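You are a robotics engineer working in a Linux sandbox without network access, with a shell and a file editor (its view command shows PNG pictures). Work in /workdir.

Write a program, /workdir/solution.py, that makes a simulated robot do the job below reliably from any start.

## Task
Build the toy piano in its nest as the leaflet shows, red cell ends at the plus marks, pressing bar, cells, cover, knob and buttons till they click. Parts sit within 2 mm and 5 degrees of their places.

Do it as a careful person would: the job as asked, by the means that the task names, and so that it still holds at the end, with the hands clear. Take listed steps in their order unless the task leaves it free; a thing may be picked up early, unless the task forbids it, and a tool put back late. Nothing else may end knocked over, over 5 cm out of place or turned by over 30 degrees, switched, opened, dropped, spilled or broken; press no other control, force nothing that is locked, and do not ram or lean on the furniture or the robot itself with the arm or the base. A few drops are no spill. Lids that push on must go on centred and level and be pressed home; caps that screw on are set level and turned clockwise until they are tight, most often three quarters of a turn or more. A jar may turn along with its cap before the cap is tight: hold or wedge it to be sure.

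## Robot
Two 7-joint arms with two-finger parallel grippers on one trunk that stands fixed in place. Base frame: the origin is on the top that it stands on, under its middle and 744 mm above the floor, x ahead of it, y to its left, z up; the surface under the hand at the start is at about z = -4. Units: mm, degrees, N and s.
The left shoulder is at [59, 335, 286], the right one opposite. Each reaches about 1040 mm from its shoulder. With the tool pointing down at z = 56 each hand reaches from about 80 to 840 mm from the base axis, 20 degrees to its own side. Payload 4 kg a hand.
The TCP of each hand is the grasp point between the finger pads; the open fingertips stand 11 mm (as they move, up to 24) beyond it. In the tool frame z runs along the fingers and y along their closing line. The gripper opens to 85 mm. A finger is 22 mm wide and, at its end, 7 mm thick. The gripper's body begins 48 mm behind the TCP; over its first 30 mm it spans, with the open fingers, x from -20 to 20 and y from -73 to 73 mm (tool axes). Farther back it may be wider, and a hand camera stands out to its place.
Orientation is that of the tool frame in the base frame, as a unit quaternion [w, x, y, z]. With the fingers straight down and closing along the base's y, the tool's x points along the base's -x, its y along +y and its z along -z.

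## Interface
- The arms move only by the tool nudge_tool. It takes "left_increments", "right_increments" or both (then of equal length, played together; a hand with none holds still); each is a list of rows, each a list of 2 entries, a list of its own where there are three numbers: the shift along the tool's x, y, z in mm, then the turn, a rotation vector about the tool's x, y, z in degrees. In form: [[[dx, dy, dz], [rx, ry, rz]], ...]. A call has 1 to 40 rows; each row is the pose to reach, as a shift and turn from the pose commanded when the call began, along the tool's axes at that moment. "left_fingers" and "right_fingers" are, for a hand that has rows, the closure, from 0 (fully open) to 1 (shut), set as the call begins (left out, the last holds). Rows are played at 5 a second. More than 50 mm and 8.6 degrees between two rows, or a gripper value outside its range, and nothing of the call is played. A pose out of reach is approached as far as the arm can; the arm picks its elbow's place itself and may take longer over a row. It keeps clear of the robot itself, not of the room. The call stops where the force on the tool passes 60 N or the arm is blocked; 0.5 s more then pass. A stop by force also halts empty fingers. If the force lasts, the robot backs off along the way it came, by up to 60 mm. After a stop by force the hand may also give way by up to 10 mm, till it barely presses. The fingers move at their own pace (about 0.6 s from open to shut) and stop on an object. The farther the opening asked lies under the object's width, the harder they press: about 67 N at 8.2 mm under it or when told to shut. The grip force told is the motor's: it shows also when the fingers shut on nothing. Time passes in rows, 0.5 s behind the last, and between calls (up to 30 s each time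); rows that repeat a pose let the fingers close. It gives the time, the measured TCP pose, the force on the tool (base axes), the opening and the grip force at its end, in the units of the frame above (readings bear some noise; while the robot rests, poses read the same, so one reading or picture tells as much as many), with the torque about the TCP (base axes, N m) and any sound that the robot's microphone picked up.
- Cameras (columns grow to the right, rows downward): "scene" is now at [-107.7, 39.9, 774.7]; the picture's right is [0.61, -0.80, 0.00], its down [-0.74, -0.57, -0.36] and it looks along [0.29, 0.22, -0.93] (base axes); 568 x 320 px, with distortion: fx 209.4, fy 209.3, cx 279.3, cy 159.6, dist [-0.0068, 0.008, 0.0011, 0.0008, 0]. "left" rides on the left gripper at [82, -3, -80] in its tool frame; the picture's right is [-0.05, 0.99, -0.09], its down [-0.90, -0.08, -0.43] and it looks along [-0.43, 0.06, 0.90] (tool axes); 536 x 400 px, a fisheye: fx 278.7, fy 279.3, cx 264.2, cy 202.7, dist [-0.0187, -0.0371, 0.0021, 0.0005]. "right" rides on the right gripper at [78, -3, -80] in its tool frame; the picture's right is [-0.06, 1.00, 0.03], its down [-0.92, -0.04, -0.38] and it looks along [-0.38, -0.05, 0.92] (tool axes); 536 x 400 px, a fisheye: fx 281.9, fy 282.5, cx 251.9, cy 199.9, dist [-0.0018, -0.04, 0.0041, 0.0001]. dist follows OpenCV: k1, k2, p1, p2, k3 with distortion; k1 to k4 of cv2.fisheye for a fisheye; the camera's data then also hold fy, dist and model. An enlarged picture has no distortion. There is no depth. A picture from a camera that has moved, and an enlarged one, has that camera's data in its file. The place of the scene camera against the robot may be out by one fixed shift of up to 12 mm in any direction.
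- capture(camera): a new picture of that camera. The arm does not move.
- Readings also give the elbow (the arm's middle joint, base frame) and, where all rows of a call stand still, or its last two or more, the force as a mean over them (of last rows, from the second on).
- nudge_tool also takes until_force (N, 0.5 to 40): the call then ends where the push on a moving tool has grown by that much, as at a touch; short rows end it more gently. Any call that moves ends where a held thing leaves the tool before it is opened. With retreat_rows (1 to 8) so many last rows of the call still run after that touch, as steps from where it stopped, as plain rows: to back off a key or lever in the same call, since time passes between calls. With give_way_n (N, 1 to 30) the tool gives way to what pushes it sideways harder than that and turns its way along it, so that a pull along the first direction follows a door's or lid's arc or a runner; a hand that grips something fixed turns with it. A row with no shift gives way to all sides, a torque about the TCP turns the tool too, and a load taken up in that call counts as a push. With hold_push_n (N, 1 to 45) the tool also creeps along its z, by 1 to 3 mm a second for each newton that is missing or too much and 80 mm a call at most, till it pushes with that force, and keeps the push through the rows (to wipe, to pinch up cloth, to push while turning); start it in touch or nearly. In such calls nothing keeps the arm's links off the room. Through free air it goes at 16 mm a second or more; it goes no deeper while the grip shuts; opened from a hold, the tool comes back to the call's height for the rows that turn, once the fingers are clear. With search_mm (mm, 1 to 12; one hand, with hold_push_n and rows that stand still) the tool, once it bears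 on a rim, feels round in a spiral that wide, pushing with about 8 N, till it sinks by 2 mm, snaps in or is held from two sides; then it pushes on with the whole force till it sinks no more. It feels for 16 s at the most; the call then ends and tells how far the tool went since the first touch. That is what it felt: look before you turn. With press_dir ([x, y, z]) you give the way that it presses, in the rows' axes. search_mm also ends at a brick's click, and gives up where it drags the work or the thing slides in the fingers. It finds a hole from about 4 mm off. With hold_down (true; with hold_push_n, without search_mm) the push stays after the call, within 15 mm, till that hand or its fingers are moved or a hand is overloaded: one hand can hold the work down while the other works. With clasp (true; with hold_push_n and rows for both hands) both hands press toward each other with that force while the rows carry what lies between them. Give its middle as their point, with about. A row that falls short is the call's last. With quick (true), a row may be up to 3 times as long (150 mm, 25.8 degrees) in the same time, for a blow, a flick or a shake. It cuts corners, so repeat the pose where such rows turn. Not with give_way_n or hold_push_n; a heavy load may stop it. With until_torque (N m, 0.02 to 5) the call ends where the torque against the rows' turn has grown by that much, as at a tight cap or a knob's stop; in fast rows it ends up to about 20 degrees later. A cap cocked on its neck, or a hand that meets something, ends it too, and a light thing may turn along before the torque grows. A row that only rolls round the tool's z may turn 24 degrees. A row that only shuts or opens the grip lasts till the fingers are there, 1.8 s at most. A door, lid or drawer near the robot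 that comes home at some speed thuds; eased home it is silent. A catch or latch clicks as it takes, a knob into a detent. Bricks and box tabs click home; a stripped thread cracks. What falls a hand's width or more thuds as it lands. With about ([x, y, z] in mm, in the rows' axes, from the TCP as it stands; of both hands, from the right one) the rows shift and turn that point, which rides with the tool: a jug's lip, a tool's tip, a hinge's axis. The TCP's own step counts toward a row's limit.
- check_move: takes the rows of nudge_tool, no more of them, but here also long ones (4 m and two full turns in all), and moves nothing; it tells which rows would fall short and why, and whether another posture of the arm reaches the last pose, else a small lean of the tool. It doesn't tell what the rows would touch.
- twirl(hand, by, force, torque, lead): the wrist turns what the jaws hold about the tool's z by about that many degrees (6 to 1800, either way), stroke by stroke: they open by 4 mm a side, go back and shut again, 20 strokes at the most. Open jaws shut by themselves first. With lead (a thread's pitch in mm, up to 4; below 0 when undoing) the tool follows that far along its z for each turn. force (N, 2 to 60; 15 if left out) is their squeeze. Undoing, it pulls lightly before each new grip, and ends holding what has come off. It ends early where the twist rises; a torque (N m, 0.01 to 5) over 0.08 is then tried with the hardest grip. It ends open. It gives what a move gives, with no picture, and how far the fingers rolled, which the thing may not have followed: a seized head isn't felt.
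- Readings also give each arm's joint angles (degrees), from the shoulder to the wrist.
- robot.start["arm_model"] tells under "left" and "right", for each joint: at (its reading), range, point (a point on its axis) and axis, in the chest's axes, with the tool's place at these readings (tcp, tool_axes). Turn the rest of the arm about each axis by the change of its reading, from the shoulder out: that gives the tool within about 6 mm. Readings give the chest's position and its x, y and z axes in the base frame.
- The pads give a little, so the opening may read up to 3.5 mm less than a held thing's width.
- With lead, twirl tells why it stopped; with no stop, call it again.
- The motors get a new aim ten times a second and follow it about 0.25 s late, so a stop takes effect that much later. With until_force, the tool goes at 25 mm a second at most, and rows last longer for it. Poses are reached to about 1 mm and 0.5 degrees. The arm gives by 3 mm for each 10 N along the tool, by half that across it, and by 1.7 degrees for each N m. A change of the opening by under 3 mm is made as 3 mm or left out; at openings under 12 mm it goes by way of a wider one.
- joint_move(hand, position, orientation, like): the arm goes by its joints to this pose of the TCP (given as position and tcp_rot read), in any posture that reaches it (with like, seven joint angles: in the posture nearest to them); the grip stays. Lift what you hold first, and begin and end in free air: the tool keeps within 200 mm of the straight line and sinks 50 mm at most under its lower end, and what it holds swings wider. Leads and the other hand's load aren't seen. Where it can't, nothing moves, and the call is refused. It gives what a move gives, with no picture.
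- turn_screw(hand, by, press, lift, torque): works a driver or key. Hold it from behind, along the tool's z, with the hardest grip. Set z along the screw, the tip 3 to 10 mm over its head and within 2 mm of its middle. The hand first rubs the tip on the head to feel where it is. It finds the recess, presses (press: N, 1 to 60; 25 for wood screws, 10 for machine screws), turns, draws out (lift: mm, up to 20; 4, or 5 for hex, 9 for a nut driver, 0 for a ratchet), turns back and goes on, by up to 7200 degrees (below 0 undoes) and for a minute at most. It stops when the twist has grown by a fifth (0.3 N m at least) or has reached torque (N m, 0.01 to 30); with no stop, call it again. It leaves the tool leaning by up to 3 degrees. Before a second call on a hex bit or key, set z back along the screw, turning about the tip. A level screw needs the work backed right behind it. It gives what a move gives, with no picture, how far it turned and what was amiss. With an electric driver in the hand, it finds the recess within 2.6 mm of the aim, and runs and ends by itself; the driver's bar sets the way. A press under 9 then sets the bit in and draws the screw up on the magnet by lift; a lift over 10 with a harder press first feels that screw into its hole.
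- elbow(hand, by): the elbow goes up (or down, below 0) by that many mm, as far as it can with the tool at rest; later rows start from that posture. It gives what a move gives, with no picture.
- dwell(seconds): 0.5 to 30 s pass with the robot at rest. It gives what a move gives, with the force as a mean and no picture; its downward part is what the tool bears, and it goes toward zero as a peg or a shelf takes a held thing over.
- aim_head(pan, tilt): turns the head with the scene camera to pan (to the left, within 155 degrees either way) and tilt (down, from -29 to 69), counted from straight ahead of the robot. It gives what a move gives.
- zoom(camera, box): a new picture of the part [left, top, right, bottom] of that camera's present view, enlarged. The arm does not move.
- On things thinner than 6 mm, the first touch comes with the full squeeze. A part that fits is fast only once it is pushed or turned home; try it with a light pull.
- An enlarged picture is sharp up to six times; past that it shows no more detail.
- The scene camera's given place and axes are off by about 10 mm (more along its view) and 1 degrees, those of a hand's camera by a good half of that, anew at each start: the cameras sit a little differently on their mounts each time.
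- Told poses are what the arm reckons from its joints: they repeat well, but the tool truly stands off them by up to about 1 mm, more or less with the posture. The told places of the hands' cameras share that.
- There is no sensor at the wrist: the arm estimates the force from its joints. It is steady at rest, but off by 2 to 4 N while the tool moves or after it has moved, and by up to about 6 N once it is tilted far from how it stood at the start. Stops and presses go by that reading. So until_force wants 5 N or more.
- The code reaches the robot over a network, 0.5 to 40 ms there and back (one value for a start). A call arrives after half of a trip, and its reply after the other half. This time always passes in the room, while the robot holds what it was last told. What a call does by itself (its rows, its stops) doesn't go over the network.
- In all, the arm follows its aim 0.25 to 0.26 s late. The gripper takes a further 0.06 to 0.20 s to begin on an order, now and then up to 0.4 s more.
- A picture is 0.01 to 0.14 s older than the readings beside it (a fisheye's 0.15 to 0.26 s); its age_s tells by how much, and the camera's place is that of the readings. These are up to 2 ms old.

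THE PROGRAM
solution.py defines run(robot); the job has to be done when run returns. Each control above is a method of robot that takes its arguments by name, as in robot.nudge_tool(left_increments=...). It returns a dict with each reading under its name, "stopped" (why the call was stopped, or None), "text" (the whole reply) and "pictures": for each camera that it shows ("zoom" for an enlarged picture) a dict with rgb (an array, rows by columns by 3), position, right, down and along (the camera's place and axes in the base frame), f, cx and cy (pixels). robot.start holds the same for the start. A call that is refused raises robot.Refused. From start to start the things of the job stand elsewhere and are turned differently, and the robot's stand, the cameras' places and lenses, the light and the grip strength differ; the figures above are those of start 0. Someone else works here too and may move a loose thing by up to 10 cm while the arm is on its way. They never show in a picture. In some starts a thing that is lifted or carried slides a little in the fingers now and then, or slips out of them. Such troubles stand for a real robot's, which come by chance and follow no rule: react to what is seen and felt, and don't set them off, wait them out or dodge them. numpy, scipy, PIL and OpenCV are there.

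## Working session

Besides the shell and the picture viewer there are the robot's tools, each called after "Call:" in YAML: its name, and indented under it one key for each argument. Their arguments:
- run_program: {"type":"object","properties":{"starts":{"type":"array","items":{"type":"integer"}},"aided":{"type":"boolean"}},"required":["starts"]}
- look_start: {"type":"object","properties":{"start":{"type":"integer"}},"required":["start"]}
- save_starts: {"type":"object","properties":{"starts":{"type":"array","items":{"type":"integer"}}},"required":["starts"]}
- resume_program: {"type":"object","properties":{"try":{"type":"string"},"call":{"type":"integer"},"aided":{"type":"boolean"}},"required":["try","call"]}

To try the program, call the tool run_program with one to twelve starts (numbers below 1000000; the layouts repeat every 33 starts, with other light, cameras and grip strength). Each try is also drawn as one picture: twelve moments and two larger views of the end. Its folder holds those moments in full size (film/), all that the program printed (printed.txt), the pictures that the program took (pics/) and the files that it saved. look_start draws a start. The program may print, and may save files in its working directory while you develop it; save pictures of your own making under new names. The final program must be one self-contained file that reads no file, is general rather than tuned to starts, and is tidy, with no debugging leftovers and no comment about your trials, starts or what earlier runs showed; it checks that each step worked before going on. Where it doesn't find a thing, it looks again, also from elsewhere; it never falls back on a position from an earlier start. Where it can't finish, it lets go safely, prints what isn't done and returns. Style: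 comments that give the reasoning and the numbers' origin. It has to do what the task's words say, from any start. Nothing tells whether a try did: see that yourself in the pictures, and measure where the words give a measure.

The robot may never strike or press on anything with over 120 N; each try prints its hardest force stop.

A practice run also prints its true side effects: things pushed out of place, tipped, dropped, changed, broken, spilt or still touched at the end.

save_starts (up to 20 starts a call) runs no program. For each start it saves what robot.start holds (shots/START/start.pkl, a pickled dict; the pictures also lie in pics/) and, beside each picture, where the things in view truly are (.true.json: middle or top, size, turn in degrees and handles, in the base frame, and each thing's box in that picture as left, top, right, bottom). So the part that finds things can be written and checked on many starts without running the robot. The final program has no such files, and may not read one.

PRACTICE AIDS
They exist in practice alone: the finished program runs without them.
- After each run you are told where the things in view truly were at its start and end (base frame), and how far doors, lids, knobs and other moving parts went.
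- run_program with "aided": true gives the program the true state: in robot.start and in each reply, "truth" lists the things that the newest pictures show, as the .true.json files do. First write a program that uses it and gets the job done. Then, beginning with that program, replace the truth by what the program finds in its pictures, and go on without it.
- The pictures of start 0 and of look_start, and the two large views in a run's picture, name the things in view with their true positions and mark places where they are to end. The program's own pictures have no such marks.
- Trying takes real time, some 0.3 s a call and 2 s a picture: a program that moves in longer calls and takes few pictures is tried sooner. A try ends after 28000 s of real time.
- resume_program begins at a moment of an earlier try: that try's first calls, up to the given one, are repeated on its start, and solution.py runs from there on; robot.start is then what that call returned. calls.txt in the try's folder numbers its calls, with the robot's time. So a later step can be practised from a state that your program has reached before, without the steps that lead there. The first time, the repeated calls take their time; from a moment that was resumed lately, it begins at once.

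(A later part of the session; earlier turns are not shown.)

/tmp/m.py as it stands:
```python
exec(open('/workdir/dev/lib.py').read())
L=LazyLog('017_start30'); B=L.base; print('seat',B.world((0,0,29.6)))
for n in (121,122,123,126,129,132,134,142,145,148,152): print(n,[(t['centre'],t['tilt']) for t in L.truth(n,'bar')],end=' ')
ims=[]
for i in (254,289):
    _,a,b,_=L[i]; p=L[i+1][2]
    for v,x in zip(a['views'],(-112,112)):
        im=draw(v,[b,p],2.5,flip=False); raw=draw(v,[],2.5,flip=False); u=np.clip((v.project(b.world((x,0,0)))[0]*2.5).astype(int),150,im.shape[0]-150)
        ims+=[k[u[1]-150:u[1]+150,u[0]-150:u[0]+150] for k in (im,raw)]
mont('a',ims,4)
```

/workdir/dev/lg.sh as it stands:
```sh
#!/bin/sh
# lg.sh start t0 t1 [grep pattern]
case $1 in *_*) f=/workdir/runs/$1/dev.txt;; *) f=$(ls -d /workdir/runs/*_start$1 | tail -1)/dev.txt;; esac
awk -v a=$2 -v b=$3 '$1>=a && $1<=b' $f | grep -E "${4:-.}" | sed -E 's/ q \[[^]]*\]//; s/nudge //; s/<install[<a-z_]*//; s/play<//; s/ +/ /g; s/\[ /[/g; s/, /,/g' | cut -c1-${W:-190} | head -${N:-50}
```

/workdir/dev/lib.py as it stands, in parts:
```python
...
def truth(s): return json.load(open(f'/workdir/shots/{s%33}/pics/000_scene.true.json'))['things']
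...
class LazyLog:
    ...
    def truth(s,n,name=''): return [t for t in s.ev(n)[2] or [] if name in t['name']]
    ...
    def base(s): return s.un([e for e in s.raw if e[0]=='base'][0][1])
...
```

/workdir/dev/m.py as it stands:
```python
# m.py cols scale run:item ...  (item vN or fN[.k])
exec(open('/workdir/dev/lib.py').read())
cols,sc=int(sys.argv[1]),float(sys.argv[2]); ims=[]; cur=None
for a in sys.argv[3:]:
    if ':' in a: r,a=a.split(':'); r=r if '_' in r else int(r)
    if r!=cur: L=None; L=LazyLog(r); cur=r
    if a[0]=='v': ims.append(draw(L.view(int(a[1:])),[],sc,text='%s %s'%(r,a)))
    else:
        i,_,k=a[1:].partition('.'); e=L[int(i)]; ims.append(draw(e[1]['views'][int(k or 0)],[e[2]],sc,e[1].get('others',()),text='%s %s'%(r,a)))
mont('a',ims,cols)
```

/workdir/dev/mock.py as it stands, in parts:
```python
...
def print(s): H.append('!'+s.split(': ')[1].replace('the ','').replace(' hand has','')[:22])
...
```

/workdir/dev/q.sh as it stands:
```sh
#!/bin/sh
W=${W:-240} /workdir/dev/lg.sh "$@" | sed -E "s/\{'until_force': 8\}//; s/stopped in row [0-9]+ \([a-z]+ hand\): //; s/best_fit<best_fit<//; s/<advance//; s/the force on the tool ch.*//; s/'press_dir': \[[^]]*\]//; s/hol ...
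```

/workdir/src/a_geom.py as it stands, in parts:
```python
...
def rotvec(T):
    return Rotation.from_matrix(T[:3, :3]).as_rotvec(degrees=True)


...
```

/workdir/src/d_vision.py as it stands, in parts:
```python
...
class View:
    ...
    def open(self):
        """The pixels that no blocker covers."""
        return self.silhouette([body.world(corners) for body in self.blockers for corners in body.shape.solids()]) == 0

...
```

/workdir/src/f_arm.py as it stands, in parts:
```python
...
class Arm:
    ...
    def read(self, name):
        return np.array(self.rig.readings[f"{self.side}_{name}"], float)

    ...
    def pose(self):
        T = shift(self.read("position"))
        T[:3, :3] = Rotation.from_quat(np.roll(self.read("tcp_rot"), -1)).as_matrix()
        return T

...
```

```bash
cd /workdir && cat src/h_kit.py
```

```text
# ---------------------------------------------------------------------------
# The parts: how each kind is held, and where each one belongs.
# ---------------------------------------------------------------------------
HUES = dict(red=3, orange=26, yellow=50, green=129, teal=179, blue=224, purple=268, pink=332)
ROUND = 15      # a round part counts as looking the same after every turn of so many degrees


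@dataclass(frozen=True)
class Grip:
    """Where the pads take an upright part. Lengths are in the part's own frame, at scale 1."""
    width: float            # between the pads
    tips: float             # the height down to which the fingertips reach
    top: float              # the part's height there
    place: tuple = (0, 0)
    heading: int = 0        # the way that the held faces run
    cost: float = 0.0
    slack: float = 1.6      # how far short of that the fingertips may stop

    @property
    def depth(self):
        return self.top - self.tips

    def shifted(self, *offsets):
        """This grip, and the same at these offsets along x, for where something is in the way."""
        return [replace(self, place=(x, self.place[1]), cost=20 * (abs(x) > abs(offsets[0]))) for x in offsets]


@dataclass(frozen=True)
class Pinch:
    """Where the pads may take a part that lies anyhow, from any side that is square to their closing line."""
    place: tuple
    line: tuple
    width: float
    reach: float            # how far beyond that place the fingertips go
    depth: float = 10.0
    slack: float = 3.0


@dataclass(eq=False)
class Kind:
    name: str
    shape: Shape
    repeat: int             # the turn after which it looks the same
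    grips: list
    pinches: list
    entry: float            # how far above its seat it meets the pins or rims that guide it
    rest: float = 3.0       # about how high above the table its origin waits
    squeeze: float = 9.0    # how far under its width the fingers are told to close
    drop: float = 0.0       # how far above its seat it is let go, where the fingers have no room lower down
    droop: float = 0.0      # how far its ends hang down in the hand, as they swing
    clicks: bool = False

    @property
    def size(self):
        return self.shape.size

    @property
    def long(self):
        return self.repeat == 180

    @property
    def laid(self):
        """Its shape on a flat surface; the strip's own is that in which it sags between the rails of its rack."""
        return strip_shape() if self is STRIP else self.shape

    def misfit(self, body, seat):
        """How far the body is off that seat, in mm or degrees, leaving out turns that do not show."""
        off, half = inv(seat.pose) @ body.pose, self.repeat / 2
        spin = 0 if self.repeat == ROUND else abs((yaw_of(off) + half) % self.repeat - half)
        return max(np.linalg.norm(off[:3, 3]), tilt_of(off) - 1, spin - 1)


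def along(*sections):
    """Pinches every 14 mm along a long part, from (height of the middle, line, width, reach)."""
    return [Pinch((x, 0, z), tuple(line), width, reach) for x in span(42, 14) for z, line, width, reach in sections]


def all_round(diameter, height, reach):
    return ([Pinch((0, 0, height / 2), tuple(turn(Z * yaw)[:3, 0]), diameter, reach) for yaw in range(0, 180, ROUND)]
            + [Pinch((0, 0, height / 2), tuple(Z), height, 0)])


# The board and the rubber strip are held by their edges, so gently, and deep, since the pads ride up
# over less than 2 mm; the board between two of the base's fins. A key's body has neighbours 2 mm
# away, but the stems are 20 mm apart. The plain bar is held off its middle, so that the camera sees
# one of its ends. The rings around the speaker and the buttons are 6 mm high.
BOARD = Kind("contact board", board_shape(), 180, Grip(22, -2.3, 1.6).shifted(14, -14, 42, -42),
             along((0.8, Y, 22, 3), (0.8, Z, 1.6, -3)), 10.6, rest=13.6, squeeze=3.5, drop=7.5)
STRIP = Kind("dome strip", strip_shape(8), 180, [Grip(16, -2.3, 2.8, slack=3.5)],
             along((1.4, Y, 16, 3), (4.4, Z, 8.8, 2)), 9, rest=7, squeeze=3.5, drop=3.5, droop=45)
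KEY = Kind("key", key_shape(), 360,
           [Grip(8.1, 5, 13.75, (0, -22), 90, slack=4), Grip(25.8, 4, 14, (0, -72), 90, 30, slack=5)],
           [Pinch((0, y, 7), tuple(line), width, reach) for y, line, width, reach in (
               (-22, X, 8.1, 2), (-22, Z, 13.75, 3), (-55, X, 25.8, 2), (-55, Z, 14, -3), (-75, X, 25.8, 2))], 14, rest=2)
BAR = Kind("key bar", bar_shape(), 180, Grip(14, 1.5, 8).shifted(28, 56),
           along((4, Y, 14, 3), (4, Z, 8, 1)), 7.5, rest=13.6, clicks=True)
SPEAKER = Kind("speaker", speaker_shape(), ROUND, [Grip(39.6, 6, 12)], all_round(39.6, 12, 0), 6, squeeze=5, drop=3)
CELL = Kind("cell", cell_shape(), 360, Grip(14.3, -3.5, 3.5).shifted(0, 20, -20) + [Grip(50.4, -3.5, 3.5, (0, 0), 90, 20)],
            [Pinch((x, 0, 0), tuple(turn(X * roll)[:3, 1]), 14.3, 3.5) for x in span(20, 10) for roll in (0, 25, -25)]
            + [Pinch((0, 0, 0), tuple(X), 50.4, 3)], 12.3, rest=12, clicks=True)
COVER = Kind("cover", cover_shape(), 360, Grip(8.6, 7.5, 24, (0, 9.3), slack=4).shifted(0, 25, -25),
             [Pinch((0, 9.3, 14), tuple(Y), 8.6, 5)], 8, rest=22.7, clicks=True)
BUTTON = Kind("button", cap_shape(8.95, 12.85, 6.8, 15.7), ROUND, [Grip(17.9, 7, 12.85)],
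              all_round(17.9, 14, -0.5), 6, rest=4, clicks=True)
KNOB = Kind("knob", cap_shape(12.45, 13.4, 11.1, 15.2), ROUND, [Grip(24.9, 5, 13.4, slack=3.5)],
            all_round(24.9, 14, 0), 9, rest=4, clicks=True)


@dataclass(eq=False)
class Part:
    name: str
    kind: Kind
    seat: np.ndarray        # its pose on the base
    colour: str = None
    hue: float = None       # the middle of the hues in which it is sought
    body: Body = None       # where it was last known to be
    home: np.ndarray = None     # where it was first found
    located: bool = False   # whether it should still be there
    astray: bool = False    # whether it has fallen, and may lie on any face
    dropped: bool = False   # whether no hand has gone for it since it fell
    seated: bool = False
    detours: int = 0        # how often it has been set down on the way
    failures: list = field(default_factory=list)    # the manners of holding it that did not work out
    bumps: list = field(default_factory=list)       # where the fingers met something beside it

    @property
    def looks(self):
        """The same for parts that can stand in for each other."""
        return self.kind.name, self.colour

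    def slip_cost(self, tilt):
        """Off a flat surface, only the corners of tilted pads get hold of the board's thin edges."""
        racked = not self.astray or self.home is not None and gap(self.body.pose, self.home)[0] < 8
        return 0 if self.kind is not BOARD or racked or tilt_of(self.body.pose) > 10 else 4 * max(0, 20 - abs(tilt))


def parts_list(hues, redness):
    """The parts in the leaflet's order, with the colours read from it and the cells turned to the plus marks."""
    def coloured(kind, seats, seen, names):
        _, order = linear_sum_assignment(wrap(np.subtract.outer(seen, [HUES[name] for name in names])) ** 2)
        return [Part(f"{names[i]} {kind.name}", kind, seat, names[i], HUES[names[i]]) for i, seat in zip(order, seats)]

    names = list(HUES)
    return [Part(BOARD.name, BOARD, shift(0, -72, 2.05)),
            Part(STRIP.name, STRIP, shift(0, -72, 3.65)),
            *coloured(KEY, [shift(x, 0, 12.8) for x in KEY_X], hues[:8], names),
            Part(BAR.name, BAR, shift(0, 0, 25.6)),
            Part(SPEAKER.name, SPEAKER, shift(-96, 39, 0)),
            *[Part(f"cell {i + 1}", CELL, flat(x, 41, 10.9, 0 if redness[i] > 0 else 180)) for i, x in enumerate(CELL_X)],
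            Part(COVER.name, COVER, shift(0, 19, 38.7)),
            *coloured(KNOB, [shift(94, 27, 38.7)], hues[11:], names),
            *coloured(BUTTON, [shift(x, -14, 38.7) for x in SOCKET_X], hues[8:11], names)]
```

```bash
cd /workdir && cat > /tmp/a.py <<'E'
exec(open('/workdir/dev/lib.py').read())
L=LazyLog('039_start228')
for n in (2,5,20,60,100,125,126,127,128):
    print(n,[(t['centre'],t.get('tilt'),t.get('turn',t.get('yaw'))) for t in L.truth(n,'key bar')])
print(L.truth(127,'key bar'))
for i in (340,362,364,365,387,388,410,411):
    b=L[i][2]; print(i,b.middle,b.pose[:3,3],rotvec(b.pose),b.pose[:3,2],b.score)
print(L.base.pose)
E
python3 /tmp/a.py; grep -n "key bar" runs/039_start229/dev.txt | grep -E "TRY|PLAN|SETB|FALLEN" | cut -c1-200 | head -20; cat src/i_find.py
```

```text
2 [([575.0, 121.0, 14.0], 0, 87.0)]
5 [([575.0, 121.0, 14.0], 0, 87.0)]
20 [([575.0, 121.0, 14.0], 0, 87.0)]
60 [([575.0, 122.0, 14.0], 0, 87.0)]
100 [([575.0, 122.0, 14.0], 0, 87.0)]
125 [([575.0, 122.0, 14.0], 0, 87.0)]
126 [([575.0, 122.0, 14.0], 0, 87.0)]
127 [([575.0, 122.0, 14.0], 0, 87.0)]
128 [([587.0, 121.0, 0.0], 0, 83.0)]
[{'name': 'key bar', 'centre': [575.0, 122.0, 14.0], 'size': [232.0, 13.0, 8.0], 'yaw': 87.0, 'tilt': 0, 'foot_top_z': [10.0, 17.0]}]
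340 [574.36 124.54  13.  ] [574.48 124.42   9.21] [-2.75 -0.11 86.86] [-0.03  0.03  1.  ] 0.9108389919424064
362 [574.34 124.25  12.89] [574.48 124.16   9.1 ] [-2.63 -0.56 86.84] [-0.04  0.02  1.  ] 0.9103587998790221
364 [574.7  123.24  19.24] [574.84 123.15  15.45] [-2.63 -0.56 86.84] [-0.04  0.02  1.  ] 0.6510278269558439
365 [574.81 121.9   17.9 ] [575.27 121.81  14.14] [-6.33 -4.58 86.66] [-0.12  0.02  0.99] 0.8632690670003098
387 [574.67 121.8   18.42] [574.84 121.71  14.63] [-2.91 -1.05 86.75] [-0.04  0.02  1.  ] 0.6894044920861827
388 [574.46 123.17  15.73] [574.45 123.06  11.94] [-1.2   1.42 86.79] [0.   0.03 1.  ] 0.6528562992276046
410 [574.84 123.16  15.7 ] [575.35 123.03  11.95] [-7.44 -4.61 86.7 ] [-0.13  0.04  0.99] 0.8356310270006584
411 [575.4  122.05  15.76] [575.91 121.92  12.01] [-7.32 -4.62 86.6 ] [-0.13  0.03  0.99] 0.8545453777200455
[[ -0.13   0.99   0.   356.8 ]
 [ -0.99  -0.13   0.   162.82]
 [  0.     0.     1.     6.41]
 [  0.     0.     0.     1.  ]]
788: 926.0 TRY ck472 key bar 
818: 934.3 PLAN key bar [572.62 307.55   9.09] tilt 4 right Pinch [0 0 4] 14 -90 20 295 
875: 962.1 SETBACK key bar: the fingers met something beside it
878: 964.6 TRY ck486 key bar 
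886: 980.3 SETBACK key bar: it is not where it was thought to be
887: 980.3 TRY ck491 key bar 
919: 991.9 PLAN key bar [575.86 310.01  13.51] tilt 6 left Grip [56  0] 14 0 -13 128 
974:1011.5 SETBACK key bar: the fingers met something beside it
977:1014.0 TRY ck503 key bar 
1005:1017.6 SETBACK key bar: no hand can get at it
1006:1017.6 TRY ck505 key bar 
1012:1022.5 SETBACK key bar: it is not where it was thought to be
1013:1022.5 TRY ck508 key bar astray
1218:1057.5 FALLEN #732 key bar [150, 149, 148] sc 0.08 n 1176 [436.06 333.88   4.86] up [0.   0.66 0.75] cpu 8 []
1221:1057.5 SETBACK key bar: it is not where it was thought to be
1222:1057.5 TRY ck524 key bar astray
1455:1143.0 FALLEN #929 key bar [162, 161, 160] sc 0.69 n 1099 [575.9  308.95   0.6 ] up [0.01 0.02 1.  ] cpu 7 [([576.0, 309.0, 3.0], 0)]
1457:1143.0 SETBACK key bar: no hand can get at it
1458:1143.0 TRY ck560 key bar astray
1649:1161.1 FALLEN #1117 key bar [165, 164, 163] sc 0.16 n 1176 [577.15 317.73  15.07] up [-0.02 -0.74  0.67] cpu 8 [([576.0, 309.0, 3.0], 0)]
# ---------------------------------------------------------------------------
# Spotting the parts in a picture of the table.
# ---------------------------------------------------------------------------
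def colouring(kind, hue):
    """The kind's colours (a hue, "dark", "grey" or "light"), each with the solids that have it."""
    solids = kind.shape.solids()
    if kind is CELL:
        red, black = Shape(), Shape()
        red.drum((7.9, 0, 0), 7.13, 16.1, axis=0)
        black.drum((-25.2, 0, 0), 7.13, 33.1, axis=0)
        return [(HUES["red"], red.solids()), ("dark", black.solids())]
    if kind is SPEAKER:
        # Its glossy top shows anything from black to light grey.
        return [("grey", solids)]
    return [({BOARD: 152, STRIP: "dark", BAR: "dark", COVER: "light"}.get(kind, hue), solids)]


def outlines(view, kind, hue, table, scale, middle, reach):
    """Places within reach of the middle where that kind's silhouette fits the colours of the view."""
    level = table + kind.rest
    size = np.ptp(kind.shape.corners(), axis=0)
    if kind is SPEAKER:
        rings = Plan(view, level + size[2], middle, reach + size[0], 1).rings(size[0] / 2 * scale, 6)
        return [Body(kind.shape, shift(*place, level), scale, score ** 2) for place, score in rings]
    plan = Plan(view, level + 4, middle, reach + size.max() / 2, 2 if size.max() > 80 else 1.2)
    colours = colouring(kind, hue)
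    extent = np.array(plan.valid.shape[::-1]) * plan.cell
    regions = [(plan.origin + extent / 2, extent.max() / 2, 8)]
    if not isinstance(colours[0][0], str):
        # Only around patches of its colour, unless one is so large (the base, the nest) that it may be joined to that.
        patches = (plan.lay(view.tint(colours[0][0])) > 0.5) & plan.valid
        _, _, stats, middles = cv2.connectedComponentsWithStats(patches.astype(np.uint8))
        share = stats[1:, cv2.CC_STAT_AREA] * plan.cell ** 2 / (size[0] * size[1])
        regions = [(*regions[0][:2], 3)] * int(kind is KEY and any(share > 1.5)) + [
            (plan.origin + place * plan.cell, min(0.7 * size.max(), 75), 1) for place in middles[1:][(share > 0.15) & (share < 3)]]
    if not regions:
        return []
    layers = [(plan.sources(view.darkness() * (1 if colour == "dark" else -1), 0.06) if isinstance(colour, str)
               else plan.sources(view.tint(colour), 0.08), solids) for colour, solids in colours]
    # From one turn to the next, the far end moves by about 4 mm.
    yaws = [0] if kind.repeat == ROUND else np.arange(0, 180 if kind is COVER else kind.repeat, 500 / size.max())
    found = [body for place, leeway, count in regions
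             for body in match_outline(plan, layers, Body(kind.shape, shift(*place, level), scale), leeway, yaws, count)]
    return found + [replace(body, pose=body.pose @ flat(0, 2, 0, 180)) for body in found if kind is COVER]


def purity(view, kind, hue, body):
    """From 0 to 1, how far the body's silhouette has the kind's colours and a band around it has not."""
    px = view.f / view.project(body.middle)[1]
    result = 1.0
    for colour, solids in colouring(kind, hue):
        mask = view.silhouette([body.world(corners) for corners in solids])
        depth, distance = (cv2.distanceTransform(m, cv2.DIST_L2, 3) / px for m in (mask, 1 - mask))
        inside, band = (depth > 2) & view.open, (distance > 2.5) & (distance < 5) & view.open
        if inside.sum() < 8 or band.sum() < 8:
            return 0.0
        if colour == "grey":
            result *= np.mean(view.chroma()[inside] < 0.5)
        elif isinstance(colour, str):
            shade = view.darkness() * (1 if colour == "dark" else -1)
            coloured = view.chroma() > 0.5
            unlike = (shade < np.percentile(shade[inside], 30) - 0.1) | coloured
            # Rubber or a glossy cell may be of much the same grey as the table.
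            result *= max(unlike[band].mean(), 0.6 * (colour == "dark")) * (1 - coloured[inside].mean())
        else:
            tint = view.tint(colour)
            result *= tint[inside].mean() * max(0.0, 1 - 2 * tint[band].mean())
    return float(result)


def hue_of(view, body, part):
    """The mean hue of those of a key's pixels that have about the part's. Overexposed, orange turns yellow."""
    if part.kind is KEY:
        weights = view.silhouette([body.world(corners) for corners in body.shape.solids()]) * view.tint(part.hue)
        weights = weights * np.where(view.smooth.max(2) < 245, 1, 0.02)
        return part.hue + np.sum(weights * wrap(view.hsv[..., 0] - part.hue)) / (weights.sum() + 1)
    return None


def freedom(kind, across, up, angle):
    """Doubts for a fit, without the turn that a round part does not show."""
    return across, across, up, angle * (kind is not CELL), angle, angle * (kind.repeat != ROUND), 0


def best_fit(kind, body, views, doubt, others=(), **options):
    """Like fit; for the plain bar, slid to where its ends are; for the limp strip, with the bend that suits it best."""
    if kind is BAR:
        rough = fit(body, views, doubt, others, **options)
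        # Its sides match anywhere along it, so only its ends and holes count here.
        ends = [fit(Body(body.shape.crosswise(0.05), rough.pose @ shift(X * x), rough.scale), views,
                    (0.7, 0.3, 0, 0, 0, 0, 0), others, widths=(0.5, 0.3, 0.2)) for x in span(10, 1)]
        best = max(ends, key=lambda end: (end.score - 0.4) * end.count - 0.5 * gap(end.pose, body.pose)[0])
        return fit(replace(rough, pose=best.pose), views, doubt, others, widths=(0.5, 0.3, 0.2))
    if kind is not STRIP:
        return fit(body, views, doubt, others, **options)

    @cache
    def bent(curl):
        return fit(replace(body, shape=strip_shape(curl)), views, doubt, others, **options)

    curl = max(range(-30, 16, 5), key=lambda curl: bent(curl).score)
    return max((bent(curl + more) for more in range(-2, 3)), key=lambda found: found.score)


def second_opinion(kind, body, start, spread, views, doubt, others=()):
    """A poor fit may have caught on the wrong edges; a wider search from the start replaces it if that is clearly better."""
    if body.score > 0.85:
        return body
    other = best_fit(kind, shaken(start, views, spread), views, doubt, others, widths=(0.8, 0.5, 0.3, 0.2))
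    return other if other.score > body.score + 0.04 else body


def pinned_down(kind, body, view):
    """The body fitted to one view, from a place good to 3 mm across the line of sight.

    Its height stays, and its scale takes up the error in that.
    """
    swing = 0 if kind.repeat == ROUND else min(np.degrees(6 / kind.size), 9)
    lean = min(600 / kind.size, 10)
    doubt, widths = (5, 5, 0, lean * (kind is not CELL), lean, swing, 0.03), (1.2, 0.8, 0.5, 0.3, 0.2)
    found = [fit(centred(body), [view], doubt, widths=widths,
                 search=(span(3, 1), span(3, 1), 0, 0, 0, np.unique(swing * span(1, 0.25)), 0))]
    if kind.long:
        slid = fit(replace(found[0], shape=body.shape.crosswise(0.85)), [view], (30, 0, 0, 0, 0, 0, 0.03), widths=(0.8, 0.5),
                   search=(span(35, 0.5), 0, 0, 0, 0, 0, span(0.03, 0.005)))
        found = [fit(centred(rough), [view], doubt, widths=widths[1:])
                 for rough in (replace(slid, shape=body.shape), between_ends(body, view))]
    found = [replace(body, score=body.score * marks_found(kind, body, [view], (0.5, 0.5, 0, 0, 0, 0, 0))) for body in found]
    return max(found, key=lambda body: body.score)


def between_ends(body, view):
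    """The long body with each end sought by itself: the shadow beside it can mislead by its whole width."""
    edges, half = visible_edges(body, view), body.shape.rows[:, 0].max()
    x = edges.points[:, 0] / half
    slopes = np.stack([view.project(body.world(edges.points + axis))[0] - edges.uv for axis in (X, Y)], axis=-1)
    grid = np.dstack(np.meshgrid(span(36, 0.75), span(21, 0.75)))
    ends = []
    for chosen in (x < -0.85, x > 0.85):
        end = replace(edges, uv=edges.uv[chosen], normal=edges.normal[chosen], mm_per_px=edges.mm_per_px[chosen])
        scores = closeness(end, slopes[chosen] @ grid.reshape(-1, 2).T, 0.8).sum(0).reshape(grid.shape[:2])
        ends.append([grid[row, column] for (column, row), _ in peaks_of(np.float32(scores), 25, 4)])
    pairs = np.array([(a, b) for a, b in itertools.product(*ends)])
    moves = pairs.mean(1).T + x[:, None, None] * (pairs[:, 1] - pairs[:, 0]).T / 2
    scores = (1 + 3 * (np.abs(x) > 0.85)) @ closeness(edges, slopes @ moves, 0.8) * (np.ptp(pairs[..., 0], axis=1) < 0.08 * half)
    a, b = (body.world((side * half + dx, dy, 0)) for side, (dx, dy) in zip((-1, 1), pairs[np.argmax(scores)]))
    return replace(body, pose=flat(*(a + b) / 2, np.degrees(np.arctan2(*(b - a)[1::-1]))), scale=np.linalg.norm(b - a) / 2 / half)


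def marks_found(kind, body, views, doubt, others=()):
    """Any long shadow has two straight sides; the ends, holes, pads and domes of both halves tell a long part."""
    result = 1.0
    if kind.long:
        marks = body.shape.crosswise(0.05)
        for half in (marks.only(marks.rows[:, 0] < 0), marks.only(marks.rows[:, 0] > 0)):
            shown = max(np.mean(view.sees(body.world(half.rows[:, :3]))) for view in views)
            found = fit(replace(body, shape=half), views, doubt, others, widths=(doubt[0], 0.4, 0.2))
            result *= shown * found.score + (1 - shown) * 0.55
    return result


def spot(view, part, table, scale, middle, reach, hints=()):
    """The things in the view that look like that part; true ones score 0.4 or more."""
    found, kind = [], part.kind
    for rough in outlines(view, kind, part.hue, table + 12 * part.astray, scale, middle, reach) + list(hints):
        if rough.score > 0.25 and view.sees(rough.middle[None])[0]:
            body = pinned_down(kind, rough, view)
            if part.astray and body.score < 0.55:
                # A part that has fallen may lie on any face, so its colour and rough outline have to do.
                body = replace(rough, score=0.45 + 0.2 * body.score)
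            likeness = min(rough.score / 0.65, 1) * purity(view, kind, part.hue, body)
            score = body.score * likeness ** (0.5 if kind.long or part.astray else 1)
            if score > 0.2:
                found.append(replace(body, score=score, scale=scale, hue=hue_of(view, body, part)))
    return found


def attitudes(kind):
    """Turns from standing upright to the ways in which a fallen part may lie."""
    if kind.repeat == ROUND:
        return [np.eye(4), DOWN] + [turn(Z * yaw) @ turn(X * tilt) for yaw in range(0, 360, 30) for tilt in (40, 90, 140)]
    # A cell looks the same all round, and the bar the same from below.
    rolls = {CELL: [0], COVER: [0], BAR: range(-60, 120, 30)}.get(kind, range(0, 360, 30))
    return [turn((Y if kind is KEY else X) * roll) for roll in rolls]


def fallen(views, part, guess, piano):
    """The part, lying anyhow within some 40 mm of the guess, from views from several sides."""
    kind = part.kind
    level = guess.pose[2, 3] - kind.rest
    roughs = [(rough.score * (0.1 + purity(view, kind, part.hue, rough)), rough, view) for view in views
              for rough in outlines(view, kind, part.hue, level, guess.scale, guess.middle, 30) if apart(rough, guess) < 70]
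    roughs = sorted(roughs, key=lambda rough: -rough[0])[:4] + [(0, guess, views[0])]
    swing = min(1000 / kind.size, 15)
    spread = np.array([4 + 10 * kind.long, 4, 10, 10, 15 if kind is KEY else swing, swing / 2])

    def sought(body, view, heading, share):
        """The least sure direction is the line of sight."""
        axes = shift(body.middle) @ toward(view.eye - body.middle) @ turn(Z * heading)
        return shaken(replace(body, pivot=inv(body.pose) @ axes, shape=kind.laid), views, spread * share)

    def refined(bodies, refit):
        return [refit(centred(body), views, freedom(kind, 2, 2, 8), [piano]) for body in bodies]

    def on_top(body):
        """A dark gap between two things matches best where the part would be sunk in the table."""
        lowest = body.world(np.vstack(body.shape.solids()))[:, 2].min() - (piano.pose[2, 3] - FLOOR_HEIGHT)
        return np.interp(lowest, (-12, -4), (0.4, 1))

    def merit(body):
        """A wrong face may match as well as the right one, but with fewer edges."""
        colour = np.mean([purity(view, kind, part.hue, body) for view in views])
        return (body.score * on_top(body) - 0.45) * np.sqrt(body.count) * min(colour + 0.05, 0.4)

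    found = [sought(turned(rough, attitude), view, yaw_of(rough.pose), 1)
             for (_, rough, view), attitude in itertools.product(roughs, attitudes(kind))]
    found.sort(key=lambda body: -body.score)
    found = sorted(refined([guess] + found[:35], fit), key=merit, reverse=True)[:6]
    # A pose that suits one view may still be off along that view's line of sight.
    found += refined([sought(body, view, yaw_of(body.pose), 0.5) for body in found[:3] for view in views], fit)
    found = refined(sorted(found, key=merit, reverse=True)[:8], partial(best_fit, kind))
    body, marks = max(((body, marks_found(kind, body, views, (1.5, 1.5, 3, 5, 3, 1, 0), [piano])) for body in found),
                      key=lambda pair: merit(pair[0]) * pair[1])
    if kind is CELL:
        body.pose = body.pose @ turn(X * -np.degrees(np.arctan2(body.pose[2, 1], body.pose[2, 2])))
    if kind is BAR and body.pose[:3, 2] @ guess.pose[:3, 2] < -0.5:
        body = turned(body, DOWN)
    colour = max(purity(view, kind, part.hue, body) for view in views)
    # A pose that is mostly hidden has few edges to miss.
    shown = body.count / sum(len(visible_edges(body, view).index) + 1 for view in views)
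    score = body.score * marks * on_top(body) * min(colour / 0.3, 1) * min(shown / 0.5, 1)
    return replace(body, score=score, hue=hue_of(views[0], body, part))
```

```bash
cd /workdir && N=400 W=200 dev/q.sh 039_start229 926 1020 | grep -v " n 124 \| n 62 \| n 93 \| n 186 \| n [0-9][0-9] \|fit#.*fallen\|park" | head -60; cat > /tmp/a.py <<'E'
exec(open('/workdir/dev/lib.py').read())
L=LazyLog('039_start229')
last=None
for n in range(0,170):
    try: t=[(t['centre'],t.get('tilt'),t.get('yaw'),t['foot_top_z']) for t in L.truth(n,'key bar')]
    except IndexError: continue
    if t and t!=last: print(n,t); last=t
print(L.base.pose,L.base.scale)
E
python3 /tmp/a.py
```

```text
 926.0 c470 l grip<check_seat 3 p [310.5,248.7,86.3] F [1.0,0.3,-0.4] o 70.8 0.1 
 926.0 view 133 left look_over<check_seat
 926.0 view 134 left look_over<check_seat
 926.0 fit#365 check_seat [133,134] sc 0.90 n 672 d [-0.97 1.14 1.64] [-0.02 -0.04 0.04] s 0.975
 926.0 fit#366 check_seat [133,134] sc 0.98 n 379 d [-0.04 0.81 0.48] [1.04 0.03 -0.19] s 0.975
 926.0 TRY ck472 key bar 
 930.9 c473 l fly<travel<look_from 19 p [576.6,346.4,179.7] F [1.5,1.6,-0.8] o 85.3 0.1 
 933.1 c474 elbow l travel<look_from<inspect 0 p [576.8,345.7,180.1] F [1.0,1.7,-1.5] o 85.3 0.1 {'left hand out of reach,approached as far as the arm can': 'row 1'}
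 934.3 c475 l move<fly<travel 3 p [576.9,345.8,181.4] F [0.6,2.0,-1.4] o 85.3 0.1 
 934.3 view 135 left look_from<inspect
 934.3 spot 135 key bar 0.41[573 309] 0.54[572 307]
 934.3 spot 135 key bar 0.42[573 309] 0.42[572 307]
 934.3 fit#368 inspect [135] sc 0.84 n 392 d [0.64 -0.27 -5.84] [1.28 0.23 0.01] s 0.975
 934.3 fit#390 inspect [135] sc 0.85 n 392 d [-0.32 0.05 -0.17] [0.37 -0.33 0.04] s 0.975
 934.3 PLAN key bar [572.62 307.55 9.09] tilt 4 right Pinch [0 0 4] 14 -90 20 295 
 946.2 c478 r fly<travel<take 15 p [469.6,-516.4,217.7] F [-0.5,-1.9,0.1] o 21.5 0.1 
 950.0 c479 r fly<travel<take 15 p [394.5,-54.4,112.8] F [-3.0,-0.8,0.9] o 21.5 0.0 
 955.0 c480 r fly<travel<take 15 p [551.4,302.4,91.1] F [-2.0,-1.0,-1.6] o 21.5 0.1 
 957.5 c481 r move<feel<take 10  p [556.0,302.0,52.5] F [-2.0,-0.2,1.0] o 21.5 0.0 
 957.5 view 136 right take
 957.5 fit#392 take [135,136] sc 0.67 n 715 d [1.11 -0.24 -3.01] [-0. 0. -0.] s 0.975
 957.5 fit#393 take [135,136] sc 0.70 n 715 d [0.53 0.07 -0.12] [0.62 0.61 -0.03] s 0.975
 957.5 fit#415 take [135,136] sc 0.70 n 715 d [0.14 -0.34 -0.13] [-0.01 0.07 -0.02] s 0.975
 957.5 fit#416 second_opinion [135,136] sc 0.76 n 707 d [-0.14 -0.06 0.07] [-0.33 -0.47 0.09] s 0.975
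 957.5 fit#438 second_opinion [135,136] sc 0.76 n 707 d [-0.06 -0.01 0.01] [-0.06 0. 0. ] s 0.975
 957.5 fit#439 take [136] sc 0.67 n 315 d [-0.07 0.06 0.02] [-0. -0.05 0.03] s 0.975
 960.0 c483 r move<feel<take 6  p [559.2,305.1,43.3] F [-2.7,-1.9,0.7] o 21.5 0.1 
 962.1 c484 r move<feel<take 8  p [563.8,305.1,34.5] F [-3.2,-2.5,1.3] o 21.5 0.1 STOP 
 962.1 SETBACK key bar: the fingers met something beside it
 963.2 c485 r grip<release<let_go 3 p [564.0,304.9,34.8] F [-1.6,-1.4,0.6] o 24.4 0.0 
 964.6 c486 r release<let_go 4 p [554.7,306.1,58.1] F [-1.6,-0.9,-1.2] o 24.4 0.1 
 964.6 TRY ck486 key bar 
 980.3 c489 l fly<travel<look_from 22 p [544.4,336.7,175.6] F [0.6,0.1,-1.8] o 85.3 0.1 
 980.3 view 137 left look_from<inspect
 980.3 spot 137 key bar 0.26[577 308] 0.20[577 308] 0.22[577 314]
 980.3 view 138 left look_about<settle<inspect
 980.3 spot 138 key bar 0.33[578 313]
 980.3 SETBACK key bar: it is not where it was thought to be
 980.3 TRY ck491 key bar 
 985.8 c492 l fly<travel<survey 11 p [421.5,213.2,267.6] F [-0.1,-1.0,-0.3] o 85.3 0.1 
 985.8 view 139 left survey<next_sighting
 985.8 spot 139 cell 1 0.60[381 20] 0.61[376 107]
 985.8 spot 139 key bar 0.66[574 303] 0.21[574 327] 0.31[574 305]
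 991.9 c494 l fly<travel<look_from 20 p [558.4,223.5,165.5] F [2.3,0.1,-0.2] o 85.3 0.2 
 991.9 view 140 left look_from<inspect
 991.9 spot 140 key bar 0.41[576 307] 0.23[442 341] 0.34[576 307] 0.28[576 302]
 991.9 spot 140 key bar 0.39[576 307] 0.36[576 307] 0.23[443 342] 0.23[577 312]
 991.9 fit#444 inspect [140] sc 0.39 n 388 d [2.35 0.23 -1.75] [-0.28 1.67 -3.19] s 0.975
 991.9 fit#466 inspect [140] sc 0.41 n 388 d [0.21 -0.04 0.1 ] [-2.65 0.24 0.09] s 0.975
 991.9 PLAN key bar [575.86 310.01 13.51] tilt 6 left Grip [56 0] 14 0 -13 128 
 998.4 c496 l fly<travel<take 15 p [561.5,243.4,123.1] F [2.8,-1.6,0.2] o 21.5 0.2 
1001.9 c497 l fly<travel<take 15 p [570.1,255.0,86.9] F [1.4,-0.4,-0.2] o 21.5 0.1 
1003.8 c498 l move<feel<take 7  p [569.4,256.5,65.2] F [2.3,-0.8,-0.6] o 21.5 0.0 
1003.8 view 141 left take
1003.8 fit#468 take [140,141] sc 0.43 n 780 d [-1.55 -0.25 5.23] [0. -0. -0.] s 0.975
1003.8 fit#469 take [140,141] sc 0.42 n 776 d [0.03 -0.18 -0.46] [-0.18 -0.56 0.31] s 0.975
1003.8 fit#491 take [140,141] sc 0.43 n 780 d [0.12 -0.05 -0.36] [-0.23 -0.06 -0.1 ] s 0.975
1003.8 fit#492 second_opinion [140,141] sc 0.87 n 784 d [-0.28 0.14 0. ] [-2.5 -0.18 0.29] s 0.975
1003.8 fit#514 second_opinion [140,141] sc 0.87 n 784 d [-0.01 0.08 -0.03] [-0.46 -0.01 0. ] s 0.975
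1003.8 fit#515 take [141] sc 0.89 n 392 d [-0.08 -0.03 0.04] [-0.04 0.07 -0.03] s 0.975
0 [([570.0, 310.0, 11.0], 6, 82.0, [-1.0, 24.0])]
45 [([572.0, 310.0, 11.0], 5, 83.0, [-1.0, 24.0])]
137 [([576.0, 309.0, 3.0], 0, 86.0, [-1.0, 7.0])]
[[ -0.08   1.     0.   337.02]
 [ -1.    -0.08   0.   341.4 ]
 [  0.     0.     1.     8.47]
 [  0.     0.     0.     1.  ]] 0.9745112255717612
```

```bash
cd /workdir && python3 dev/m.py 2 1 039_start229:f390 f439 f515 v162; N=400 W=200 dev/q.sh 039_start229 1003.9 1020 | grep -v "fit#" | head
```

```text
1009.6 c500 l move<feel<take 23  p [563.0,250.9,45.6] F [0.9,-1.2,0.3] o 21.5 0.0 
1011.5 c501 l move<feel<take 7  p [564.9,251.1,36.3] F [-0.1,-1.0,0.4] o 21.5 0.0 STOP 
1011.5 SETBACK key bar: the fingers met something beside it
1012.7 c502 l grip<release<let_go 3 p [565.5,251.2,36.8] F [1.2,-2.3,-0.1] o 24.9 0.1 
1014.0 c503 l release<let_go 4 p [558.6,252.0,60.5] F [0.7,-0.7,-0.2] o 24.9 0.1 
1014.0 TRY ck503 key bar 
1017.6 c504 l fly<travel<look_from 15 p [581.8,304.1,180.0] F [2.6,0.5,0.0] o 85.3 0.1 
1017.6 view 142 left look_from<inspect
1017.6 spot 142 key bar 0.34[579 306] 0.28[580 307]
1017.6 spot 142 key bar 0.37[579 306] 0.28[580 307]
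```

View /workdir/v/a.png

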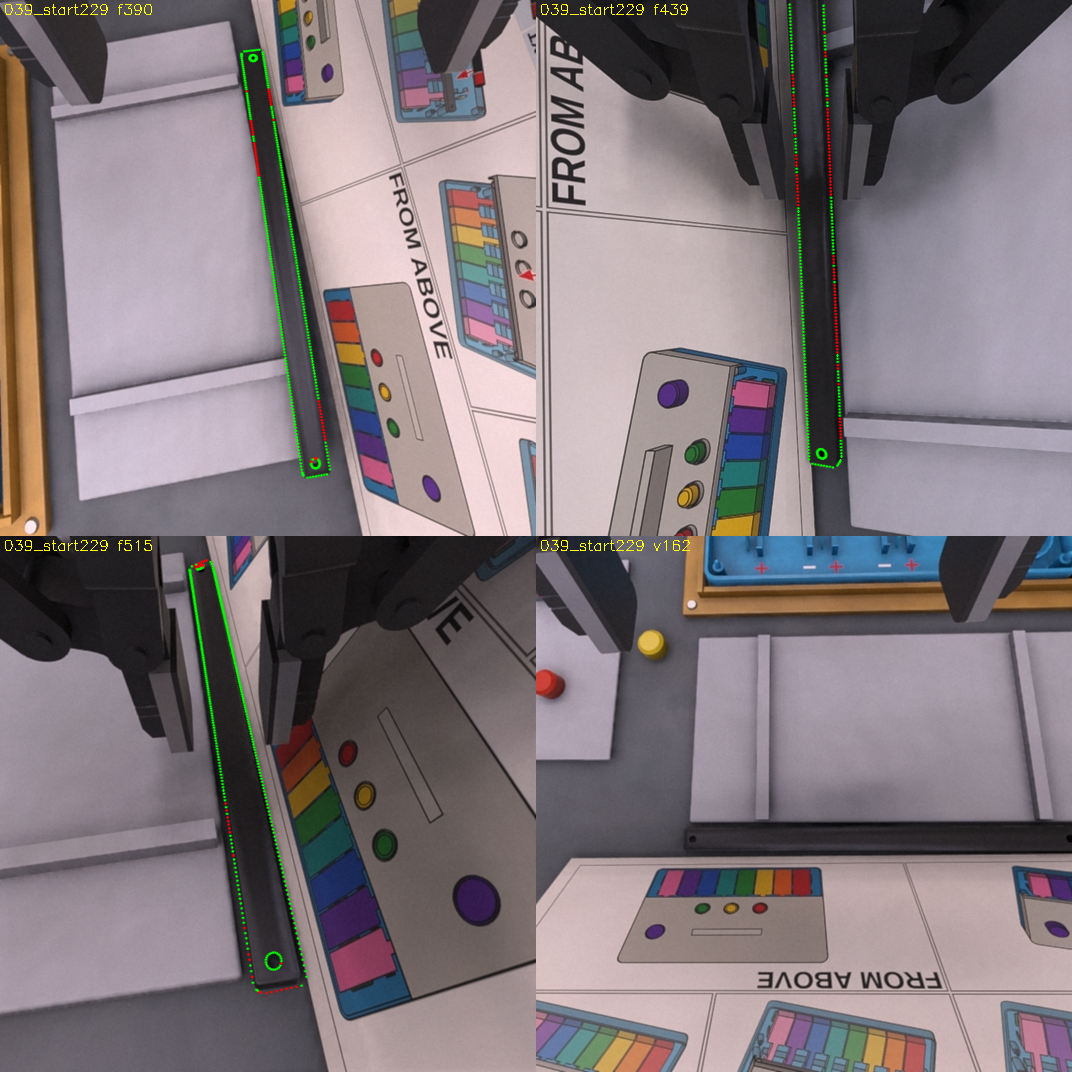

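```bash
cd /workdir && cat src/j_plan.py
```

```text
# ---------------------------------------------------------------------------
# Choosing the hand and the grasp.
# ---------------------------------------------------------------------------
TAKE_GAP, LEAVE_GAP = 8.0, 3.5      # how much wider than a part the fingers stand to take it and to let it go
MEET_GAP = 20.0                     # and to take it from the other hand
DETOUR = 45                         # the cost of setting a part down on the way and taking it anew


@cache
def grasp_pose(grip, scale, heading, tilt):
    """The TCP in the part's frame. The hand tilts about its closing line, so the pads stay flat on the part."""
    x, up = (a.ravel() for a in np.meshgrid(span(11, 0.25), np.arange(0, 30, 0.25)))
    pad = np.column_stack([x, 0 * x, fingertip(grip.width * scale) - up])
    rounded = np.hypot(np.maximum(np.abs(x) - 8, 0), np.maximum(3 - up, 0)) <= 3
    pad = apply(hand_pose(heading, tilt), pad[rounded])
    lift = grip.tips * scale - pad[:, 2].min()
    touch = pad[pad[:, 2] + lift < grip.top * scale].mean(0)
    return shift(*(np.array(grip.place) * scale - touch[:2]), lift) @ hand_pose(heading, tilt)


def finger_points(opening):
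    """Points all over the last 30 mm of both fingers: the pads, and the links behind them."""
    x, y, up = (a.ravel() for a in np.meshgrid(np.linspace(-1, 1, 14), span(1, 0.2), (0, 4, 7.5, 12.5, 18, 24, 30)))
    pads = np.column_stack([10 * x, np.copysign(opening / 2, y) + 6.6 * y, fingertip(opening) - up])
    links = pads * (0.8, 1, 1) + np.outer(y * np.interp(up, (7.5, 12.5), (4.7, 6.6)), Y)
    return np.vstack([pads, links[up > 7]])


def fingertip_marks(opening):
    """Two slabs just beyond the fingertips, to stand for whatever they have run into."""
    marks = Shape()
    for y in (-opening / 2 - 6.6, opening / 2):
        marks.box((-8, y, fingertip(opening) - 1), (8, y + 6.6, fingertip(opening) + 3), edges=False)
    return marks


def crowding(T, opening, obstacles):
    """How many of the fingers' points lie in or under these bodies."""
    points = apply(T, finger_points(opening))
    return sum(body.shape.hides(body.local(points), body.local(T[:3, 3] + 1e4 * Z), 0.2).sum() for body in obstacles)


def clutter(view, body, T, opening):
    """A cost for the edges that the view shows beside the body, where the fingertips would come down.

    A few millimetres of a cradle outweigh a detour. The edges beside a long part are mostly those of its rack, well below it.
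    """
    tip = fingertip(opening)
    profile = ((11.5, -3, 0), (11.5, 7.5, 0), (11.5, -3, 8), (11.5, 7.5, 8), (8.5, 11.5, 8))
    prints = [apply(T, [(a * x, g * (opening / 2 + y), tip - z) for a in (-1, 1) for x, y, z in profile]) for g in (-1, 1)]
    px = view.f / view.project(body.middle)[1]
    own = view.silhouette([body.world(corners) for corners in body.shape.solids()])
    own = cv2.dilate(own, np.ones((int(3 * px) | 1,) * 2))
    steps, details = (np.count_nonzero(edges & (view.silhouette(prints) > own)) / px for edges in (view.steps, view.details))
    return min(1.5 * steps + 22 * np.sqrt(details), 30 if body.size > 150 else 200)


@dataclass(frozen=True)
class Manner:
    """How a part sits in a hand."""
    arm: Arm
    grip: object        # a Grip or a Pinch
    heading: int
    tilt: int


def roomy_grips(grip, body, obstacles):
    """The grip moved along the body to where the fingers have most room: between two fins, they have 1 mm to spare."""
    grips = [replace(grip, place=(grip.place[0] + x, 0), cost=abs(x) / 3) for x in span(14, 1)]
    found = []
    for tilt, yaw in itertools.product((0, 13), (0, 180)):
        crowds = [crowding(raised(body.pose @ turn(Z * yaw) @ grasp_pose(other, body.scale, 0, tilt), 3),
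                           grip.width * body.scale + TAKE_GAP, obstacles) + other.cost for other in grips]
        found.append(grips[2 + np.argmin(np.convolve(crowds, (1, 2, 3, 2, 1), "valid"))])
    return found


def holds(arms, kind, grips, body, spare, hindrance):
    """The ways to hold the body, as {manner: (cost, grasp)}, each at its best turn within the part's symmetry.

    A cost of 10 is about as bad as a tilt of 20 degrees. hindrance(T, opening) gives the cost of what is in the way.
    """
    found = {}
    for grip, back, tilt in itertools.product(dict.fromkeys(grips), (0, 180), (0, 13, -13, 20, -20, 30, 40, 50)):
        if back and kind.repeat < 360:
            continue
        opening = grip.width * body.scale + spare
        for yaw in range(0, 360, kind.repeat):
            grasp = turn(Z * yaw) @ grasp_pose(grip, body.scale, grip.heading + back, tilt)
            T = body.pose @ grasp
            strains = {arm: arm.strain(opening, T, shift(Z * 70) @ T) for arm in arms}
            if min(strains.values()) < np.inf:
                # Tilted backward, the camera comes low and sees the part at a glancing angle.
                cost = grip.cost + max(tilt ** 2 / 40, -1.5 * tilt) + hindrance(T, opening)
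                for arm, strain in strains.items():
                    manner = Manner(arm, grip, grip.heading + back, tilt)
                    if cost + strain < found.get(manner, [np.inf])[0]:
                        found[manner] = (cost + strain, grasp)
    return found


@dataclass
class Carry:
    """One hand takes a part with one grasp and sets it down with another that the part's symmetry makes alike."""
    cost: float
    manner: Manner
    take: np.ndarray
    leave: np.ndarray


def best_carry(start, end, failures):
    """The cheapest manner that both sets of holds share; one that has failed costs more each time, and so does its arm."""
    carries = [Carry(start[manner][0] + end[manner][0] + sum(20 * (other == manner) + 8 * (other.arm is manner.arm) for other in failures),
                     manner, start[manner][1], end[manner][1]) for manner in start if manner in end]
    return min(carries, key=lambda carry: carry.cost, default=Carry(np.inf, None, None, None))


def pinch_poses(pinch, body, tilts):
    """Costs, sides, tilts and poses of the TCP for that pinch. The pads square up a part that sits 24 degrees askew."""
    frame = body.pose_at(pinch.place[0])
    line = frame[:3, :3] @ pinch.line
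    heading, slope = np.degrees([np.arctan2(line[1], line[0]), np.arcsin(np.clip(line[2], -1, 1))])
    for side, tilt, askew in itertools.product((90, -90), tilts, span(24, 8)):
        lean = slope - askew * np.copysign(1, slope)
        # Leaning more than the part does is a last resort, to keep off a wall.
        excess = max(0, -8 - askew, askew - np.clip(abs(slope), 8, 16))
        # Leaning farther, the knuckles would come down to the height of the base's pins.
        if abs(lean) < 36:
            yield (lean ** 2 / 30 + tilt ** 2 / 60 + 1.3 * abs(askew) + 12 * excess + abs(pinch.place[0]) / 2, side, tilt,
                   shift(apply(frame, np.array(pinch.place) * body.scale)) @ turn(unit(np.cross(line, Z)) * lean)
                   @ hand_pose(heading + side, tilt) @ shift(Z * (pinch.reach - fingertip(pinch.width))))


def stands_up(grasp):
    """Whether the hand can set the part upright on the table with this grasp."""
    return grasp[2, 2] < -0.6 and abs(grasp[2, 1]) < 0.45


def between_fins(pinches, body, piano):
    """The pinches of a long part that lies on the base, slid so that every other one is between two fins."""
    slide = round((body.local(piano.world((KEY_X[4], -45, 0)))[0] + 7) % 14 - 7)
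    return [replace(pinch, place=(pinch.place[0] + slide, *pinch.place[1:])) for pinch in pinches]


def best_pinch(arms, part, pinches, obstacles, seen):
    """How to pick up a part that lies anyhow. seen(T, opening) gives the cost of what a picture shows in the way."""
    carries = [Carry(np.inf, None, None, None)]
    for pinch in pinches:
        width = pinch.width * part.body.scale
        for cost, side, tilt, T in pinch_poses(pinch, part.body, (0, 20, 45)):
            grasp = inv(part.body.pose_at(pinch.place[0])) @ T
            # The fingers need room both open and shut, but may stop a little short.
            cost += (12 * np.sqrt(sum(crowding(raised(T, 2), width + spare, obstacles) for spare in (0, TAKE_GAP)))
                     + seen(T, width + TAKE_GAP) + DETOUR * (not stands_up(grasp)) + part.slip_cost(tilt))
            for arm in arms:
                manner = Manner(arm, pinch, side, tilt)
                failed = sum(other.grip == pinch for other in part.failures) + part.failures.count(manner)
                carries.append(Carry(cost + arm.strain(width + TAKE_GAP, T, raised(T, 70)) + 15 * failed,
                                     manner, grasp, grasp))
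    return min(carries, key=lambda carry: carry.cost)


def carry_askew(arm, T):
    """Brings a long part to above T, turned by 30 degrees on the way, unless it has to turn farther anyhow.

    Should it fall, it then comes to lie across the base's walls and rail, not in a groove too narrow for the fingers.
    """
    here, there = arm.aloft(arm.aim), arm.aloft(T)
    ways = [(0, [])]
    for yaw, share in itertools.product((30, -30, 20, -20), (0, 0.1, 0.2)):
        poses = [U @ arm.load.pose @ turn(Z * yaw) @ inv(arm.load.pose) for U in (blend(here, there, share), there)]
        poses = [U for U in poses if arm.strain(arm.opening, U) < 40 and arm.clearance(U, load=arm.load) > 10]
        if gap(here, there)[1] < 90:
            ways.append((50 * share + sum(arm.strain(arm.opening, U) - 40 - 2 * abs(yaw) for U in poses), poses))
    for U in min(ways, key=lambda way: way[0])[1]:
        arm.travel(U)


def meeting(giver, kind):
    """Where the hands can meet in the air so that the other one takes the load from its top side.

    Gives the giver's pose, the taker's pinch and its grasp, or None.
    """
    taker, load = giver.other, giver.load
    own, grasps = giver.balls(np.eye(4)), []
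    for pinch in kind.pinches:
        for cost, _, _, grasp in pinch_poses(pinch, Body(kind.laid, np.eye(4), load.scale), (0, 20)):
            balls = taker.balls(load.pose @ grasp, pinch.width + MEET_GAP)
            room = np.min(np.linalg.norm(own[:, None, :3] - balls[:, :3], axis=2) - own[:, 3:] - balls[:, 3])
            if room > 5:
                grasps.append((cost + 3 * max(0, 15 - room) + gap(load.pose @ grasp, np.eye(4))[0] / 2, pinch, grasp))
    options = [(np.inf, None)]
    places = [(280, 0), (360, 0), (440, 0), (360, 120), (360, -120)]
    for (cost, pinch, grasp), place, lean, spin in itertools.product(
            sorted(grasps, key=lambda option: option[0])[:6], places, (45, 70, 90), range(0, 360, 30)):
        T = shift(*place, giver.room.table + 200) @ turn(X * -giver.sign * lean) @ hand_pose(spin, 0)
        U = T @ load.pose @ grasp
        # Each hand comes from its own side. The limp strip must not stand on end.
        if U[1, 2] * giver.sign > 0.4 and U[2, 2] < 0.3:
            for arm, V in ((giver, T), (taker, U)):
                drawn_back = V @ shift(Z * -90)
                cost += arm.strain(WIDE, V, drawn_back) + 3 * max(0, 50 - arm.clearance(drawn_back, WIDE))
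            options.append((cost + 100 * kind.long * abs((T @ load.pose)[2, 0]), (T, pinch, grasp)))
    return min(options, key=lambda option: option[0])[1]
```

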